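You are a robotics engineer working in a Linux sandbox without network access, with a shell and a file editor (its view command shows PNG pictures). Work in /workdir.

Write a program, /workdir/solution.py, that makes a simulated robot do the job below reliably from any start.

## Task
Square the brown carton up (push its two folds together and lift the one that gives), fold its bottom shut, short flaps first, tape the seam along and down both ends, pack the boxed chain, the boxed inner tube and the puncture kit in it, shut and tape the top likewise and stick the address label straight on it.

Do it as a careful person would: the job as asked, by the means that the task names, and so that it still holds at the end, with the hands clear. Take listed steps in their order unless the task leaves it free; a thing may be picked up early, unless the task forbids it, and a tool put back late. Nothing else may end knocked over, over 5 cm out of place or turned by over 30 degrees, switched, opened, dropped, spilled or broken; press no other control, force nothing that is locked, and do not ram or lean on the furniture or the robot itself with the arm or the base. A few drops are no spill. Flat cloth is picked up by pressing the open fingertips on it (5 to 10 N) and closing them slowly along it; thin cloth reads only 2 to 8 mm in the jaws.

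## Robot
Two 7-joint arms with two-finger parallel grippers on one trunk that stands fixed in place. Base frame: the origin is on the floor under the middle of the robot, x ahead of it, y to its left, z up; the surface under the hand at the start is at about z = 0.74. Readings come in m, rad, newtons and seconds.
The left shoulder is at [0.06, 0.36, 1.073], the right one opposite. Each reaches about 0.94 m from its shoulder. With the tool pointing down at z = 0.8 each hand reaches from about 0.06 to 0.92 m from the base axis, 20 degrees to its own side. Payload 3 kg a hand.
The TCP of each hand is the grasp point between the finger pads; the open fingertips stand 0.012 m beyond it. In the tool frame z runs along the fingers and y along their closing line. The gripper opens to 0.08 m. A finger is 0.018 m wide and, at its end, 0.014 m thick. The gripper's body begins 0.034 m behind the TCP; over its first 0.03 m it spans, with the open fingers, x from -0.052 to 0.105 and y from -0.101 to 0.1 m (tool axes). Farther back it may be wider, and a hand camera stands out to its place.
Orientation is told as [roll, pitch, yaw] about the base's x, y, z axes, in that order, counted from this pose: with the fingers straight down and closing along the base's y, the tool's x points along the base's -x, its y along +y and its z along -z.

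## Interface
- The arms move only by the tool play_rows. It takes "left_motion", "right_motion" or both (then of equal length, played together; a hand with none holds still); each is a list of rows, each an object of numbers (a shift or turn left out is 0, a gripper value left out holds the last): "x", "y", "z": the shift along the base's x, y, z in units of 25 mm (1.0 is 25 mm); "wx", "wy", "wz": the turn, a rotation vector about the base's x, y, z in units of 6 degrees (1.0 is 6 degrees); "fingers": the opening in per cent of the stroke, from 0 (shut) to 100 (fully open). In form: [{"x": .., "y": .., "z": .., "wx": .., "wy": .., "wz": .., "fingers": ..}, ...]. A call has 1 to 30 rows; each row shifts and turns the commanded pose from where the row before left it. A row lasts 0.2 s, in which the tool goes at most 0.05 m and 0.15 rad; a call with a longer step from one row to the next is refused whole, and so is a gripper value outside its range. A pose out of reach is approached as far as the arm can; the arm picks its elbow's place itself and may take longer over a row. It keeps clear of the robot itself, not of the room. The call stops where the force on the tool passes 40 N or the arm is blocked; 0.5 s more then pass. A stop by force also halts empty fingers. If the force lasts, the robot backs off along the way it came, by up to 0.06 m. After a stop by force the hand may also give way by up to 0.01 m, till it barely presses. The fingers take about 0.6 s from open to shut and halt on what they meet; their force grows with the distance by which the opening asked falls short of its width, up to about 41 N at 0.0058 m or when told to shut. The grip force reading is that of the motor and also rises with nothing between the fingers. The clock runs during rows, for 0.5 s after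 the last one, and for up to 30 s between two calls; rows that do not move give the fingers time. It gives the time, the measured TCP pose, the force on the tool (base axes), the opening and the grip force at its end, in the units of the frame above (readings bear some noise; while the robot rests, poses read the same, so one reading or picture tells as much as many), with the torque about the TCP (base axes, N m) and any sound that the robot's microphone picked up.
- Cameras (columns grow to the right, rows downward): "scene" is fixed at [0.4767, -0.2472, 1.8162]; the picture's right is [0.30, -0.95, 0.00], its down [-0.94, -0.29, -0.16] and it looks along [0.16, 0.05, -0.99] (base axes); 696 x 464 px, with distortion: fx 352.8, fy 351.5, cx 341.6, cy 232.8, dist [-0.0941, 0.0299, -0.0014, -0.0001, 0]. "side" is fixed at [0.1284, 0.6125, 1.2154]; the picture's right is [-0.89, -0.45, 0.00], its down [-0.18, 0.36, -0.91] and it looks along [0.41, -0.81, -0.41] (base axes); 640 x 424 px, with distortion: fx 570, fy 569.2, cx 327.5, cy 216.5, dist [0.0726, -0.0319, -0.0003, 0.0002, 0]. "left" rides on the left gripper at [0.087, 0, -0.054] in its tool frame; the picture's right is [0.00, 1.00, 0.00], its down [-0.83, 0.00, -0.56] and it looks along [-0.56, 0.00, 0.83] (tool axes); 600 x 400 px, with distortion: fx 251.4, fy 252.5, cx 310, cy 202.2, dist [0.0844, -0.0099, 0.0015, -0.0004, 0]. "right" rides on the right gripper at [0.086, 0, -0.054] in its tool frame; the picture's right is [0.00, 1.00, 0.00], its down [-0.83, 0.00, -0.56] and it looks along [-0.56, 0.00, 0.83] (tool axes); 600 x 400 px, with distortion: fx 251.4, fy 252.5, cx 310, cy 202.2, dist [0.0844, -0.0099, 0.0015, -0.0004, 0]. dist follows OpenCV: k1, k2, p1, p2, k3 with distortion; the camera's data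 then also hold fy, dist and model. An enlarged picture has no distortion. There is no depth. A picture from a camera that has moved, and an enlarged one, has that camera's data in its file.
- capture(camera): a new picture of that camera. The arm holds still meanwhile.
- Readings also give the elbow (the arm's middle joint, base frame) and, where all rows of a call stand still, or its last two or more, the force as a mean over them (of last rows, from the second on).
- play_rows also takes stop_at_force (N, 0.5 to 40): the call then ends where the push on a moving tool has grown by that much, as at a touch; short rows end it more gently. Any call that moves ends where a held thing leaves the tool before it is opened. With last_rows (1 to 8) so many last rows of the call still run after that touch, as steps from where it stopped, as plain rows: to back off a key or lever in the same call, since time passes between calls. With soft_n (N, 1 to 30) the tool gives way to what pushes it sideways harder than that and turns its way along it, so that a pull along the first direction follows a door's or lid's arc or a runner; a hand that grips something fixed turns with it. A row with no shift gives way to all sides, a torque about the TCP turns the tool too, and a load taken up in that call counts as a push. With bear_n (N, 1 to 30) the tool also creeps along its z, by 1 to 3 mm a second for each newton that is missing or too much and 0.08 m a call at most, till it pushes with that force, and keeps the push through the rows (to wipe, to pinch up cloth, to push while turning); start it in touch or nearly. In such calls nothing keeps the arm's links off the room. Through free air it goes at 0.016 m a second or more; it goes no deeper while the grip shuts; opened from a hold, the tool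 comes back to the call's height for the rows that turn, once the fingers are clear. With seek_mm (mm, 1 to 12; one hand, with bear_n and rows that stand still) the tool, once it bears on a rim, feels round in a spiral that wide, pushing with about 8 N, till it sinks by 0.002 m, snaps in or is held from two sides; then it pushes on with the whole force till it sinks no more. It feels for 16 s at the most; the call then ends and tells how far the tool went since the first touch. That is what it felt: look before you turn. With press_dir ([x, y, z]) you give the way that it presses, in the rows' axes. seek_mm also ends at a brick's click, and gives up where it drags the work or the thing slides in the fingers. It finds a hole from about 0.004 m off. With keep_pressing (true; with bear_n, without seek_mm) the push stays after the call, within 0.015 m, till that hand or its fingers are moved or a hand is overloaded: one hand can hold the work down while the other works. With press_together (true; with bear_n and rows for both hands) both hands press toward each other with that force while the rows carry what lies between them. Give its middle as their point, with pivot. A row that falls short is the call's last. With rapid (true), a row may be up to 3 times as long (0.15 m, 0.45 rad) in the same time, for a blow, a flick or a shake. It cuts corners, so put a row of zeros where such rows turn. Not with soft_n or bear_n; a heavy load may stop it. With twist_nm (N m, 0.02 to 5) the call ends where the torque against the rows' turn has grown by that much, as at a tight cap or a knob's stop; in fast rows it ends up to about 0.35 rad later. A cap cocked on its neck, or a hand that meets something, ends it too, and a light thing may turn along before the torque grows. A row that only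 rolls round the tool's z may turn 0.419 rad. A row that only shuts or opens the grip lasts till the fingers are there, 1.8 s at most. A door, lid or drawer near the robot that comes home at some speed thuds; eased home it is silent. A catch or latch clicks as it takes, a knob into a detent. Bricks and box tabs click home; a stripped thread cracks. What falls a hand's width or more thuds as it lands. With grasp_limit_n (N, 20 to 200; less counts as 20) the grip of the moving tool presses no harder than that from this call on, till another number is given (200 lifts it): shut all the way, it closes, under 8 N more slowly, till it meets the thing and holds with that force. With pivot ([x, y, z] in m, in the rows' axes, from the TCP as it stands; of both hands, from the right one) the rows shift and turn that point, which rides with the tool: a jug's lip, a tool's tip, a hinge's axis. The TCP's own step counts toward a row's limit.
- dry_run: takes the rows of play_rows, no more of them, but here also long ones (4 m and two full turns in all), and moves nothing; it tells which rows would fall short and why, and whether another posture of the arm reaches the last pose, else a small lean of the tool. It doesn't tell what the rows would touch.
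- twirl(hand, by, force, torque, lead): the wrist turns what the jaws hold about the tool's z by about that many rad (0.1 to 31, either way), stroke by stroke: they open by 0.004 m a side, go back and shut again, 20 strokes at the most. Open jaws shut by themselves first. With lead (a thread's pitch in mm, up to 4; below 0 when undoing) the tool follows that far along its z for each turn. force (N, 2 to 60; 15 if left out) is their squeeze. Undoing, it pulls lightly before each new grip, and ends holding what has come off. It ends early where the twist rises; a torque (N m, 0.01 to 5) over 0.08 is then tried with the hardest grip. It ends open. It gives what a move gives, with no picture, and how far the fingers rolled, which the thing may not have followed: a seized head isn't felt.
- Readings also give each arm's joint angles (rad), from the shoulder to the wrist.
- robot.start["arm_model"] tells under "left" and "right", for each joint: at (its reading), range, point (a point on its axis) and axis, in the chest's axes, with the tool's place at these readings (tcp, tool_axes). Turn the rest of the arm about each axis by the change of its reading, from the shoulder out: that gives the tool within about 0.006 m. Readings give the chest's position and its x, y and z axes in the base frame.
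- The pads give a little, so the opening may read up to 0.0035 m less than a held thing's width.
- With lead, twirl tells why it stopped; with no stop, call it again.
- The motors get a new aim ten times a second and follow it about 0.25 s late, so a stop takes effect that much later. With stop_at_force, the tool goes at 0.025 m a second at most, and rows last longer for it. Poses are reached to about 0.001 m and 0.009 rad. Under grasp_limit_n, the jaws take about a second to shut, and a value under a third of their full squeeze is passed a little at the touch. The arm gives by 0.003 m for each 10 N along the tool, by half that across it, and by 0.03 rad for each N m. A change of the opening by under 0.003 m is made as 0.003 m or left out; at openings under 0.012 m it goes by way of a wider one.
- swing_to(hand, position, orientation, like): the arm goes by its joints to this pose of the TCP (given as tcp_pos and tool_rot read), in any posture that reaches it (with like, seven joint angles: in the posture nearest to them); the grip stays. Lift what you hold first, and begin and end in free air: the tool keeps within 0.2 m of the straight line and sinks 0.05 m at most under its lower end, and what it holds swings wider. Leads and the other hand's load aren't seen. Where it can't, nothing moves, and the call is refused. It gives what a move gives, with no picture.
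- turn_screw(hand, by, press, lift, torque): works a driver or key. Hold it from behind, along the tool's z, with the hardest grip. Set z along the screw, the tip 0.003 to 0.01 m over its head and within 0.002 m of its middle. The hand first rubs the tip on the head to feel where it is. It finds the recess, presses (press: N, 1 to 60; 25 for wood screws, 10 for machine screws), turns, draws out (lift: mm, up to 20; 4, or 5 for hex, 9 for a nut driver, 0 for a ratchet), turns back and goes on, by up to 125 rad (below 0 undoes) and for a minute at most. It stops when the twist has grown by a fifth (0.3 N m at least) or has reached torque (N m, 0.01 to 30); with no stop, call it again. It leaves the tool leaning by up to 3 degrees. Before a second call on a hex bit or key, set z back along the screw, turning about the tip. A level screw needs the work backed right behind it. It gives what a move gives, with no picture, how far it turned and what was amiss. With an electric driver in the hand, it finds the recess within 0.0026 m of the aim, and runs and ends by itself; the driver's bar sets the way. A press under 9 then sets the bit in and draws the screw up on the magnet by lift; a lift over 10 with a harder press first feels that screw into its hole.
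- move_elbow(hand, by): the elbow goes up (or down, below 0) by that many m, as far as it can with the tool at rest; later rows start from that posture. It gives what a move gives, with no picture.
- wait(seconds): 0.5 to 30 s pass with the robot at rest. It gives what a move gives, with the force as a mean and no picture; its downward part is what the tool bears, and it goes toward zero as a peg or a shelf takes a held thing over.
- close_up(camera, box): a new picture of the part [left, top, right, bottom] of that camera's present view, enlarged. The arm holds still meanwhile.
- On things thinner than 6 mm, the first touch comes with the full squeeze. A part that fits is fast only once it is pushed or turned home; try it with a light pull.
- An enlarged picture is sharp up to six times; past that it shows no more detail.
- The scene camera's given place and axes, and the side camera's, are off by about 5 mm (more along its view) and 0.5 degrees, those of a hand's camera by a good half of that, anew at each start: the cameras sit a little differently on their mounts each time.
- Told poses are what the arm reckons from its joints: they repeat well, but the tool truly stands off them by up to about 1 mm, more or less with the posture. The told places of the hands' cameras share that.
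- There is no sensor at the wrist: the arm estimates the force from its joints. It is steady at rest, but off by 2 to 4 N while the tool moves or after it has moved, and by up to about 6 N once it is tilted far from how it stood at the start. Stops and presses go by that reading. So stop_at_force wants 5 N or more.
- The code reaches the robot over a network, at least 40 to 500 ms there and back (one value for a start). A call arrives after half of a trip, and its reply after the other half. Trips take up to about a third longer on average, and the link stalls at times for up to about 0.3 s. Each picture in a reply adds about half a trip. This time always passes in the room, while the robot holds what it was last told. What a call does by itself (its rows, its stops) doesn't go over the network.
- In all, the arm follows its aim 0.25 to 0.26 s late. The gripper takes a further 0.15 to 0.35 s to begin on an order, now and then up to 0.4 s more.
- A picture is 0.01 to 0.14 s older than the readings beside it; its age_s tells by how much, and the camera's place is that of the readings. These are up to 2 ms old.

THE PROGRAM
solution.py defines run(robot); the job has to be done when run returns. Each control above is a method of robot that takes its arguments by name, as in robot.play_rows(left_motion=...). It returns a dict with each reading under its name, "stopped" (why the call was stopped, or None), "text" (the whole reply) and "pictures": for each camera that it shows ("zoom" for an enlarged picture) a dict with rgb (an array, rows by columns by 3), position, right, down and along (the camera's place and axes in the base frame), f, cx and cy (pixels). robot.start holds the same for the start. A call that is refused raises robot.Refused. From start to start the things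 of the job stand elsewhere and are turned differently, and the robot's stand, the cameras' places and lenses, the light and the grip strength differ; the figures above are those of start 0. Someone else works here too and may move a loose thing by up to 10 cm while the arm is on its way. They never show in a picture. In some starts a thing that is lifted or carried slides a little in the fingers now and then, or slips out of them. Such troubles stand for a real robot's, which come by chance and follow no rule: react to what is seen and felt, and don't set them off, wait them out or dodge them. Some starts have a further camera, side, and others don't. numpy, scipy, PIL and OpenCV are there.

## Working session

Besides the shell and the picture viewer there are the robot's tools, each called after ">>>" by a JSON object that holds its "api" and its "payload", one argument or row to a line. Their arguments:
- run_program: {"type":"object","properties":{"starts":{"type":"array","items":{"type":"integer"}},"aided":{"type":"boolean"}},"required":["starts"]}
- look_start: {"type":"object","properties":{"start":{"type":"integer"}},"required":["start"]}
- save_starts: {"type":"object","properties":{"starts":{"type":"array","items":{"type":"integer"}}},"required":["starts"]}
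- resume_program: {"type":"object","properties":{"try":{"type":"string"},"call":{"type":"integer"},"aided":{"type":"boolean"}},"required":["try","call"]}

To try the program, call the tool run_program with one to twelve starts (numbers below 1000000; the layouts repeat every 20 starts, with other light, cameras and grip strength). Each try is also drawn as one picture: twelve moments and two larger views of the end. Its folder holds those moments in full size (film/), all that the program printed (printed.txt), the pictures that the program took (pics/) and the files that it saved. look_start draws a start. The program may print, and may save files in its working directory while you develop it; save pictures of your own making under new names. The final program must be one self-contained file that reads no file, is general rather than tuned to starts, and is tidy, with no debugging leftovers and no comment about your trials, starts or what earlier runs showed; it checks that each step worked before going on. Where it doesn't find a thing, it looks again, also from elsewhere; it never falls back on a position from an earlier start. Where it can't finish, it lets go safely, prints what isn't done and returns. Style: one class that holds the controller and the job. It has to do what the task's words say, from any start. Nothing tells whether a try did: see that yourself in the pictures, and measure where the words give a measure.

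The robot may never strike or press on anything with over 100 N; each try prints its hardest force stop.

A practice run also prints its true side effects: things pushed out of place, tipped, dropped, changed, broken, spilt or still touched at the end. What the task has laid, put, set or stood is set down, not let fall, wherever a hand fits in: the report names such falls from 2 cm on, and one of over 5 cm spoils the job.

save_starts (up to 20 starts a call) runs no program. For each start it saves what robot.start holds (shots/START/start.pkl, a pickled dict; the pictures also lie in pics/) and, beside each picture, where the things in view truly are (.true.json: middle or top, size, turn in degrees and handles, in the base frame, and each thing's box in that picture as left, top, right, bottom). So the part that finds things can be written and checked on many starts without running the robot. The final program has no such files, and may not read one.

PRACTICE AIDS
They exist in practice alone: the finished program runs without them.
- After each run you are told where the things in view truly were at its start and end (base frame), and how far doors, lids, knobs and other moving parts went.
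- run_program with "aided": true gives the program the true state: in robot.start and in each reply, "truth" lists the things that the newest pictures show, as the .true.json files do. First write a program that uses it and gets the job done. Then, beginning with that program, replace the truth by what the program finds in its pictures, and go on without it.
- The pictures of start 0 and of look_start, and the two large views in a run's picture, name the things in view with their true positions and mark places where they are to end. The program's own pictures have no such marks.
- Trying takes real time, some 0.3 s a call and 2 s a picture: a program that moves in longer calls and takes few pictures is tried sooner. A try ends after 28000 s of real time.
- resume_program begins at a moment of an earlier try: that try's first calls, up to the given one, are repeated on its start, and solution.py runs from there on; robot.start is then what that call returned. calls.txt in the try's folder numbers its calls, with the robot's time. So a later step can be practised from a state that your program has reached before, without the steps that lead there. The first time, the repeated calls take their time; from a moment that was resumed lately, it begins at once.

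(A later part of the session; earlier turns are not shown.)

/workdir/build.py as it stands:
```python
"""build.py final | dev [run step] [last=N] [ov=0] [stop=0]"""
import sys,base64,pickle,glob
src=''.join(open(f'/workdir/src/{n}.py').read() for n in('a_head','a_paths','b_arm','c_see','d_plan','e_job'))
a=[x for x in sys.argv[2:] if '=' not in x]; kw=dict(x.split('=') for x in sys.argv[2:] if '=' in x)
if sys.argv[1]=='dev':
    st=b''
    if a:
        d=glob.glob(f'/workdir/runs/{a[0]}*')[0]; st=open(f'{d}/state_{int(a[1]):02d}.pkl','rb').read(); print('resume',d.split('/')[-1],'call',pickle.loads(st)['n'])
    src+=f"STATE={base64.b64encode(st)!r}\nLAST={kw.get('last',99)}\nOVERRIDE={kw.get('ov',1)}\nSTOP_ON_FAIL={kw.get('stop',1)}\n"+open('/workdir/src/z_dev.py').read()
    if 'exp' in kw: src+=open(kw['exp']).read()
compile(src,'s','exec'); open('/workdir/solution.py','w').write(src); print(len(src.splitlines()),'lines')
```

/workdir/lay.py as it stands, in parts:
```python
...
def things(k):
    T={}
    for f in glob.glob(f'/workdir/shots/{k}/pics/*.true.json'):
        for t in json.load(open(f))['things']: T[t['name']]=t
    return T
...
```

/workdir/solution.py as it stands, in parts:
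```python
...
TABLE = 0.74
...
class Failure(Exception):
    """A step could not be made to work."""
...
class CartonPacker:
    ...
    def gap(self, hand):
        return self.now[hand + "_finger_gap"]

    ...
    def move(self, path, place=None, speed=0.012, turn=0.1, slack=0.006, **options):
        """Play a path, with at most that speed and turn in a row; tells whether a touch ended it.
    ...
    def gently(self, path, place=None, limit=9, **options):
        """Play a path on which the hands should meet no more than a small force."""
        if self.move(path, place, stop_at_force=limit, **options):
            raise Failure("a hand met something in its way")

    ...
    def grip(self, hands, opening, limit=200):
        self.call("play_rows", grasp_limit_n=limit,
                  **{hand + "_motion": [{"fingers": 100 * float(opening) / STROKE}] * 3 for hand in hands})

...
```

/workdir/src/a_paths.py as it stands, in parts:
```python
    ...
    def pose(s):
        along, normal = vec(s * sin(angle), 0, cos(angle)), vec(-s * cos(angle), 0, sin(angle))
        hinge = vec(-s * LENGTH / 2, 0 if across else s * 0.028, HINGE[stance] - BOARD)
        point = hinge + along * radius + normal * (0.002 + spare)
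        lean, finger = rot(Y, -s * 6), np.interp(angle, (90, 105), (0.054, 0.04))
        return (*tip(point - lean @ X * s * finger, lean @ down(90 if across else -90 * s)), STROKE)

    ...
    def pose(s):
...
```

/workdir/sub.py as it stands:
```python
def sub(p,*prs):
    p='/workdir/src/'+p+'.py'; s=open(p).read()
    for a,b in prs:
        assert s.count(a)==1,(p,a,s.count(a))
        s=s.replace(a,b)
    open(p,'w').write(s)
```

```bash
cd /workdir; python3 - <<'EOF'
from sub import sub
sub('a_paths',('''    """The way of the jaws round the label's free end."""''','''    """The way of the jaws round the label's free end, which the lower pad then lifts along its arc."""'''),
('''            ((-0.0177, 0.0297, 0.04), (0.0035, 0.0085, 0.04), (0.0125, 0.0255, 0.04))]''',
'''            ((-0.0177, 0.0297, 0.04), (0.0035, 0.0085, 0.04), (0.009, 0.006, 0.026), (0.009, 0.016, 0.026),
             (0.0125, 0.0255, 0.026))]'''),
('min(width + 0.018, 0.065)','min(width + 0.018, 0.062)'))
sub('e_job',('''        self.gently([key], self.things[name])
        self.grip([hand], 0, limit)
''','''        if self.move([key], self.things[name], stop_at_force=9) and self.pose(hand)[0][2] > TABLE + position[2] + 0.004:
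            raise Failure(f"the fingers found no room beside the {name}")
        self.grip([hand], 0, limit)
'''),
('''        self.grip(["right"], 0)
        self.move([{"right": (peel[-1]''','''        self.grip(["right"], 0)
        if self.gap("right") > 0.003:
            raise Failure("the fingers did not shut on the label")
        self.move([{"right": (peel[-1]'''))
EOF
python3 build.py final; awk 'length>120' solution.py; sed -n 60,125p src/a_paths.py; cat src/c_see.py
```

```text
1759 lines
    """Paths that come up to a box, squeeze it, turn it a quarter about y, set it down and let go."""
    def key(angle, lift, spare):
        centre = vec(shift * angle / by, 0, (size[2] * cos(angle) + size[0] * abs(sin(angle))) / 2 + lift)
        return clamping(centre + rot(Y, angle) @ grip, size[1] / 2 + spare, lean, swing - angle)

    return ([key(0, 0.02, 0.022), key(0, 0, 0.015)], [key(0, 0, -0.004)],
            [key(a, 0.012, -0.004) for a in np.linspace(0, by, 10)], [key(by, 0, -0.004)], [key(by, 0, 0.022)])


def standing_up(swing, skew=0.0):
    """The lying carton goes onto its top flaps."""
    size = 2 * FLAP + WALL - 0.002, LENGTH + BOARD, WIDTH + BOARD
    return tumbling(size, vec(0, 0.035 * sin(skew), 0.035), 45, swing, 90)


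def turning_over():
    """The carton goes from its top flaps onto one end, and from there onto its bottom."""
    length, width, height = LENGTH + BOARD, WIDTH + BOARD, HINGE["inverted"] + BOARD / 2
    return (tumbling((length, width, height), vec(0, 0, 0.0375), 41, -62, -90),
            tumbling((height, width, length), vec(-0.0095, 0, 0), 41, -65, -90, 0.03))


def short_fold(stance, angle, radius, spare=0.0, across=False):
    """One finger of each upright hand on a short flap: the left at -x, the right at +x.

    Unless the carton lies across the robot, each hand keeps to its own side, to let the other arm pass.
    """
    def pose(s):
        along, normal = vec(s * sin(angle), 0, cos(angle)), vec(-s * cos(angle), 0, sin(angle))
        hinge = vec(-s * LENGTH / 2, 0 if across else s * 0.028, HINGE[stance] - BOARD)
        point = hinge + along * radius + normal * (0.002 + spare)
        lean, finger = rot(Y, -s * 6), np.interp(angle, (90, 105), (0.054, 0.04))
        return (*tip(point - lean @ X * s * finger, lean @ down(90 if across else -90 * s)), STROKE)

    return both(pose)


def long_fold(stance, angle, radius=0.055, spare=0.0, outward=False):
    """The fingertips of each hand on the outside of a long flap, or on its inside to bend it outward."""
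    def pose(s):
        lean = np.interp(-angle, (0, 40, 90), (22, 15, 8)) if outward else np.interp(angle, (-40, 0), (40, 32))
        axes, hinge = flank(s, lean), vec(0, s * WIDTH / 2, HINGE[stance])
        along, normal = vec(0, -s * sin(angle), cos(angle)), vec(0, s * cos(angle), sin(angle)) * (-1 if outward else 1)
        if angle <= -lean and not outward:
            return hinge + along * 0.075 + normal * 0.002 + axes @ vec(0.009 + spare, 0, 0.003), axes, STROKE
        thickness = 0.009 * (abs(normal @ axes[:, 0]) + abs(normal @ axes[:, 2]))
        return hinge + along * radius + normal * (0.002 + thickness + spare) - axes[:, 2] * 0.003, axes, STROKE

    return both(pose)


def splaying():
    """Paths that bend the long top flaps far outward, and leave them again."""
    arc = ((0, 0.06), (10, 0.06), (20, 0.06), (35, 0.055), (50, 0.055), (65, 0.055), (80, 0.05), (95, 0.05),
           (110, 0.05), (125, 0.05), (135, 0.05))
    return ([long_fold("upright", 0, r, 0.008, True) for r in (0.11, 0.06)]
            + [long_fold("upright", -a, r, 0, True) for a, r in arc],
            [long_fold("upright", -a, 0.05, 0.005, True) for a in (120, 105, 90, 75, 60)])


def scooping(hand):
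    """A hand gets under a splayed long flap and brings it up and over; the left one may push the carton aside."""
    position, axes, opening = long_fold("upright", -85, spare={"left": 0.008, "right": 0.024}[hand])[hand]
    return ([{hand: (position - axes[:, 2] * back + Z * up, axes, opening)}
             for back, up in ((0.05, 0.06), (0.05, 0), (0, 0))]
            + [{hand: long_fold("upright", a)[hand]} for a in (-80, -65, -50, -40, -25, -10, 0, 15, 30, 45, 60)])
    # ------------------------------------------------------------------ pictures

    def develop(self, hand, picture):
        """Turn a picture into a view: no distortion, with the camera's place."""
        rgb = np.ascontiguousarray(picture["rgb"], np.uint8)
        lens = np.array([[picture["f"], 0, picture["cx"]],
                         [0, picture.get("fy", picture["f"]), picture["cy"]], [0, 0, 1.0]])
        valid = np.ones(rgb.shape[:2], np.uint8)
        if picture.get("dist") is not None:
            maps = cv2.initUndistortRectifyMap(lens, vec(*picture["dist"]), None, lens, rgb.shape[1::-1], cv2.CV_32F)
            rgb, valid = cv2.remap(rgb, *maps, cv2.INTER_CUBIC), cv2.remap(valid, *maps, cv2.INTER_NEAREST)
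        view = SimpleNamespace(
            hand=hand, rgb=rgb, lens=lens, eye=vec(*picture["position"]), edges={},
            axes=np.column_stack([picture[k] for k in ("right", "down", "along")]),
            valid=cv2.erode(valid, np.ones((11, 11)), borderValue=0),
            robot=[box for h in SIDE for box in hand_boxes(self.pose(h), self.gap(h))])
        self.remount(view, self.mount[hand])
        return view

    @staticmethod
    def remount(view, error):
        view.eye = view.eye + view.axes @ error[:3]
        view.axes = view.axes @ Rotation.from_rotvec(error[3:]).as_matrix()

    @staticmethod
    def project(view, points):
        pixels = (points - view.eye) @ (view.axes @ view.lens.T)
        return (pixels[..., :2] / np.maximum(pixels[..., 2:], 1e-3)).astype(np.float32)

    def sample(self, view, points):
        """The colours at a grid of points, and which of those are in plain sight."""
        pixels = self.project(view, points)
        if not hasattr(view, "clear"):
            view.clear = view.valid.copy()
            for box in view.robot:
                corners = outline([box], 0.02, 0)[0]
                corners = corners[(corners - view.eye) @ view.axes[:, 2] > 0.03]
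                if len(corners):
                    cv2.fillConvexPoly(view.clear, cv2.convexHull(self.project(view, corners).astype(np.int32)), 0)
            view.clear = cv2.erode(view.clear, np.ones((9, 9)))
        return (cv2.remap(view.rgb, pixels, None, cv2.INTER_LINEAR),
                cv2.remap(view.clear, pixels, None, cv2.INTER_NEAREST) > 0)

    def plan_view(self, view, height, pitch):
        """The table as seen from straight above: its points, colours and visibility."""
        x, y = np.meshgrid(np.arange(0.15, 1.1, pitch), np.arange(-0.85, 0.6, pitch), indexing="ij")
        points = np.dstack([x, y, np.full(x.shape, TABLE + height)])
        rgb, seen = self.sample(view, points)
        return points, rgb, seen & (np.linalg.norm(points - view.eye, axis=-1) < 0.65)

    def calibrate(self, views):
        """Find how the hand cameras sit on their mounts, from features that several views share."""
        sift = cv2.SIFT_create(1500, contrastThreshold=0.02)
        rays, marks = [], []
        for view in views:
            points, rgb, seen = self.plan_view(view, 0.03, 0.0012)
            window = tuple(slice(used.min(), used.max() + 1) for used in np.nonzero(seen))
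            points, rgb, seen = points[window], rgb[window].copy(), seen[window]
            grey = cv2.cvtColor(rgb, cv2.COLOR_RGB2GRAY)
            found = sift.detect(grey, cv2.erode(seen.astype(np.uint8), np.ones((9, 9))))
            found = list({k.pt: k for k in found if k.size < 14}.values())
            for k in found:
                k.angle = 0
            found, described = sift.compute(grey, found)
            spots = np.array([(k.pt[1], k.pt[0], 0) for k in found]) - (0.25, 0.25, 0)
            rays.append(unit(points[0, 0] + 0.0012 * spots - view.eye))
            marks.append(unit(described))

        def miss(eye_a, ray_a, eye_b, ray_b):
            return (unit(np.cross(ray_a, ray_b)) * (eye_b - eye_a)).sum(-1)

        matches = []
        for i, j in itertools.combinations(range(len(views)), 2):
            alike = marks[i] @ marks[j].T
            a, b = np.arange(len(alike)), alike.argmax(1)
            good = (alike.argmax(0)[b] == a) & (alike[a, b] > 0.88)
            a, b = rays[i][a[good]], rays[j][b[good]]
            normal = np.cross(b, np.cross(a, b))
            height = views[i].eye[2] + a[:, 2] * (normal @ (views[j].eye - views[i].eye)) / (normal * a).sum(1)
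            good = ((abs(miss(views[i].eye, a, views[j].eye, b)) < 0.018) & ((a * b).sum(1) < 0.99)
                    & (height > TABLE - 0.04) & (height < TABLE + 0.2))
            weight = min(1.0, 5 / math.sqrt(good.sum() + 1))
            matches += [(i, j, p @ views[i].axes, q @ views[j].axes, weight) for p, q in zip(a[good], b[good])]
        if len(matches) < 100:
            return False
        first, second, ray_a, ray_b, weight = (np.array(column) for column in zip(*matches))
        axes, eyes = np.array([v.axes for v in views]), np.array([v.eye for v in views])
        owner = [list(SIDE).index(v.hand) for v in views]
        mount_spread, arm_spread = vec(2, 2, 4, 4, 4, 4) / 1e3, vec(4, 4, 4, 8, 8, 8) / 1e4

        def residuals(x, scale):
            error = x[:12].reshape(2, 6)[owner] * mount_spread + x[12:].reshape(-1, 6) * arm_spread
            eye = eyes + np.einsum("nij,nj->ni", axes, error[:, :3])
            turned = axes @ Rotation.from_rotvec(error[:, 3:]).as_matrix()
            e = miss(eye[first], np.einsum("nij,nj->ni", turned[first], ray_a),
                     eye[second], np.einsum("nij,nj->ni", turned[second], ray_b)) / scale
            return np.r_[weight * np.sign(e) * np.sqrt(np.log1p(e * e)) * scale / 0.0007, x]

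        x = np.zeros(12 + 6 * len(views))
        for scale in (0.005, 0.002, 0.001, 0.0007):
            x = least_squares(residuals, x, max_nfev=8, args=(scale,)).x
        errors = dict(zip(SIDE, x[:12].reshape(2, 6) * mount_spread))
        for view in views:
            self.remount(view, errors[view.hand])
        self.mount = {h: self.mount[h] + errors[h] for h in SIDE}
        return True

    # ------------------------------------------------------------- fitting shapes

    @staticmethod
    def edge_maps(view, slack):
        """For 12 directions, how plainly (0 to 255) an edge runs within slack pixels of each pixel."""
        if 0 not in view.edges:
            light = np.log(view.rgb.astype(np.float32) + 12)
            row, column = np.mgrid[-7:8, -7:8]
            strengths = []
            for angle in np.arange(12) * 15:
                along, across = column * cos(angle) + row * sin(angle), row * cos(angle) - column * sin(angle)
                kernel = across * np.exp(-(along / 2.8) ** 2 / 2 - (across / 0.9) ** 2 / 2)
                strengths.append(np.linalg.norm(cv2.filter2D(light, -1, kernel / abs(kernel).sum() * 2), axis=-1))
            strengths = np.array(strengths)
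            peak = cv2.dilate(strengths.max(0), np.ones((3, 3)))
            floor = 1.2 * np.median(strengths[:, view.valid > 0]) + 0.015
            background = np.array([cv2.blur(s, (9, 9)) for s in strengths])
            crisp = np.maximum(strengths - 0.7 * background, 0)
            plain = crisp / (crisp + floor) * (strengths / (peak + 1e-6)) ** 2 * view.valid
            view.edges[0] = np.rint(255 * plain).astype(np.uint8)
        if slack not in view.edges:
            disc = cv2.getStructuringElement(cv2.MORPH_ELLIPSE, (2 * slack - 1,) * 2)
            view.edges[slack] = np.array([cv2.GaussianBlur(cv2.dilate(m, disc), (0, 0), 0.4 + slack / 2)
                                          for m in view.edges[0]])
        return view.edges[slack]

    def score(self, views, thing, places, slack=0.0, others=(), stride=1):
        """For each place, how much of the thing's visible outline lies on edges of the views."""
        middle = places.mean(0)
        solids = [placed(middle, box) for box in thing.boxes] + list(others)
        near = np.ptp(places[:, :2], axis=0).max() < 0.05
        total, count = np.zeros(len(places)), np.zeros(len(places))
        for view in views:
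            points = spread(middle[None], thing.points)[0]
            seen = np.flatnonzero(~hidden(points, view.eye, solids + (view.robot if near else [])))[::stride]
            if not len(seen):
                continue
            pixel = np.linalg.norm(points.mean(0) - view.eye) / view.lens[0, 0]
            maps = self.edge_maps(view, round(slack / pixel))
            height, width = maps.shape[1:]
            for part in np.array_split(np.arange(len(places)), 1 + len(places) // 1500):
                here = self.project(view, spread(places[part], thing.points[seen]))
                way = self.project(view, spread(places[part], (thing.points + 0.002 * thing.directions)[seen])) - here
                channel = np.round(np.arctan2(way[..., 1], way[..., 0]) * 12 / np.pi) % 12
                inside = ((here > 5) & (here < (width - 6, height - 6))).all(-1)
                rows = (here[..., 1] + channel * height).astype(np.float32)
                values = cv2.remap(maps.reshape(-1, width), here[..., 0], rows, cv2.INTER_LINEAR)
                total[part] += (values * inside).sum(1) / 255
                count[part] += inside.sum(1)
        return total / np.maximum(count, max(0.7 * count.max(), 10))

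    def colour_match(self, views, thing, place):
        """1 if enough of a thing's top has its colour at this place, and less if not."""
        if thing.colour is None:
            return 1.0
        centre, _, half = thing.boxes[0]
        top = spread(place[None], centre + lattice((0, 0, 1), (0.9, 0.9, 0), (0.15, 0.15, 1)) * half)
        matches = [0.0]
        for view in views:
            rgb, seen = self.sample(view, top)
            if seen.mean() > 0.3:
                matches.append(thing.colour(*colours_of(rgb, np.median(view.rgb[::8, ::8].max(-1))))[seen].mean())
        return min(1.0, 0.4 + 3 * max(matches))

    def fit(self, views, thing, guess, reach=0.02, turn=6, others=()):
        """The place near a guess where a shape fits the views best, and how well it fits."""
        lever = np.linalg.norm(thing.points[:, :2], axis=1).max()

        def grid(step):
            return vec(step, step, np.degrees(step / lever))

        steps = [0.009, 0.0045, 0.002, 0.0007][reach < 0.05:]
        places = lattice(guess, (reach, reach, turn), grid(steps[0]))
        scores = self.score(views, thing, places, 0.7 * steps[0], others, 1 + int(len(thing.points) * steps[0] / 1.5))
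        results = []
        while len(results) < (3 if reach < 0.05 else 8) and scores.max() > 0:
            place = places[scores.argmax()]
            scores[(abs(places - place) < grid(1.6 * steps[0])).all(1)] = 0
            for span, step in zip(steps, steps[1:]):
                close = lattice(place, grid(span), grid(step))
                fine = self.score(views, thing, close, 0.7 * step * (step > 0.001), others)
                place = close[fine.argmax()]
            results.append((place, fine.max() * self.colour_match(views, thing, place)))
        return max(results, key=lambda result: result[1], default=(vec(*guess), 0.0))

    @staticmethod
    def patches(points, rgb, seen, wanted):
        """The places and sizes of the rectangles round the patches of a colour in a plan view."""
        mask = (wanted(*colours_of(rgb, np.median(rgb[seen].max(-1)))) & seen).astype(np.uint8)
        mask = cv2.morphologyEx(mask, cv2.MORPH_CLOSE, np.ones((5, 5)))
        mask = cv2.morphologyEx(mask, cv2.MORPH_OPEN, np.ones((5, 5)))
        pitch = points[1, 0, 0] - points[0, 0, 0]
        for contour in cv2.findContours(mask, cv2.RETR_EXTERNAL, cv2.CHAIN_APPROX_SIMPLE)[0]:
            (column, row), size, angle = cv2.minAreaRect(contour)
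            heading = wrap(90 * (size[0] > size[1]) - angle, 0, 180)
            yield vec(*points[0, 0, :2] + pitch * vec(row, column), heading), pitch * (np.sort(size)[::-1] + 1)

    def guesses(self, views, thing):
        """Rough places of a thing, from patches of its colour that have about its size."""
        found, (centre, _, half) = [], thing.boxes[0]
        for view in views:
            for place, size in self.patches(*self.plan_view(view, centre[2] + half[2], 0.002), thing.colour):
                found.append((abs(np.log(size / (2 * half[:2]))).sum(), place))
        places = []
        for misfit, place in sorted(found, key=lambda f: f[0]):
            if misfit < 1.3 and all(np.linalg.norm((place - other)[:2]) > 0.015 for other in places):
                places.append(place)
        return [shifted(place + (0, 0, flip), *-centre[:2]) for place in places[:4]
                for flip in ((0, 180) if centre[0] else (0,))]

    def recognise(self, name, views, hint):
        """Where a thing is in the views, or None: first near the hint, then wherever else it may be."""
        thing, others = SHAPES[name], self.obstacles(without=(name, TRAY_NAME))
        enough = 0.36 if thing.colour else 0.24
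        place, quality = self.fit(views, thing, hint, 0.014, 6, others)
        if quality < enough * 1.15:
            fits = [self.fit(views, thing, guess, 0.014, 12, others)
                    for guess in (self.guesses(views, thing) if thing.colour else ())]
            if max([q for _, q in fits], default=0) < enough:
                fits.append(self.fit(views, thing, hint, 0.15, 35, others))
            place, quality = max(fits + [(place, quality)], key=lambda f: f[1])
        if quality < 0.85 * enough:
            return None
        return vec(*place[:2], wrap(place[2], -90) if name == GUN else wrap(place[2], 0, 180))

    def read_table(self, views):
        """Find the table's front edge, and the heaps of cloth that the hands have to keep off."""
        layers = [self.plan_view(view, 0.0, 0.004) for view in views]
        points, seen = layers[0][0], np.array([layer[2] for layer in layers])
        colours = np.ma.array([layer[1] for layer in layers], mask=np.repeat(~seen[..., None], 3, -1))
        rgb, seen = np.ma.median(colours, axis=0).filled(0).astype(np.uint8), seen.any(0)
        middle = seen & (abs(points[..., 1] + 0.12) < 0.4)
        wood = (middle & tint(30, 14, 0.33)(*colours_of(rgb, 1))).sum(1) / (middle.sum(1) + 20)
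        self.edge = points[np.argmax(np.convolve(wood > 0.5, np.ones(6), "valid") == 6), 0, 0] - 0.004
        self.clutter = [placed(place, (Z * 0.021, EYE, vec(*size, 0.042) / 2))
                        for place, size in self.patches(points, rgb, seen, cloth_colour) if size[1] > 0.11]
```

```bash
cd /workdir; grep -h -B3 "NOT staying" runs/*/log.txt | grep -v "^--" | grep "moved\|NOT" | cut -c1-130 | head -40; echo; grep "~moved" runs/0[67]*/log.txt | grep "0.75[67]\] y[-0-9.]* -> .*0.75[67]\]\|0.766\] y-\?[0-9]\.0 -> .*0.766\]\|gun.*0.769\] y.*0.769\]" | cut -c6-150 | head -50
```

```text
   ~moved puncture kit [0.56, 0.129, 0.756] y4.0 -> [0.589, 0.137, 0.756] y5.0 t0 call 200
   NOT staying puncture kit
   ~moved puncture kit [0.475, 0.036, 0.756] y-2.0 -> [0.521, 0.017, 0.756] y-3.0 t0 call 187
   NOT staying puncture kit
   NOT staying tape gun
   NOT staying tape gun
   ~moved puncture kit [0.642, 0.103, 0.756] y1.0 -> [0.667, 0.085, 0.756] y2.0 t0 call 216
   NOT staying puncture kit
   ~moved boxed inner tube [0.459, 0.245, 0.766] y-8.0 -> [0.438, 0.19, 0.766] y-9.0 t0 call 230
   NOT staying boxed inner tube
   ~moved puncture kit [0.455, 0.094, 0.756] y6.0 -> [0.459, 0.154, 0.756] y5.0 t0 call 323
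   ~moved puncture kit [0.459, 0.154, 0.756] y5.0 -> [0.46, 0.168, 0.756] y5.0 t0 call 324
   NOT staying puncture kit

061_start2/log.txt:   ~moved boxed inner tube [0.546, 0.29, 0.766] y1.0 -> [0.52, 0.304, 0.766] y1.0 t0 call 195
061_start9/log.txt:   ~moved boxed inner tube [0.461, 0.284, 0.766] y2.0 -> [0.43, 0.282, 0.766] y2.0 t0 call 303
062_start14/log.txt:   ~moved puncture kit [0.56, 0.129, 0.756] y4.0 -> [0.589, 0.137, 0.756] y5.0 t0 call 200
062_start16/log.txt:   ~moved puncture kit [0.475, 0.036, 0.756] y-2.0 -> [0.521, 0.017, 0.756] y-3.0 t0 call 187
070_start37/log.txt:   ~moved puncture kit [0.642, 0.103, 0.756] y1.0 -> [0.667, 0.085, 0.756] y2.0 t0 call 216
072_start32/log.txt:   ~moved boxed inner tube [0.459, 0.245, 0.766] y-8.0 -> [0.438, 0.19, 0.766] y-9.0 t0 call 230
078_start105/log.txt:   ~moved puncture kit [0.455, 0.094, 0.756] y6.0 -> [0.459, 0.154, 0.756] y5.0 t0 call 323
078_start105/log.txt:   ~moved puncture kit [0.459, 0.154, 0.756] y5.0 -> [0.46, 0.168, 0.756] y5.0 t0 call 324
```

```bash
cd /workdir; python3 build.py dev ov=0 stop=0
```

```text
1903 lines
```

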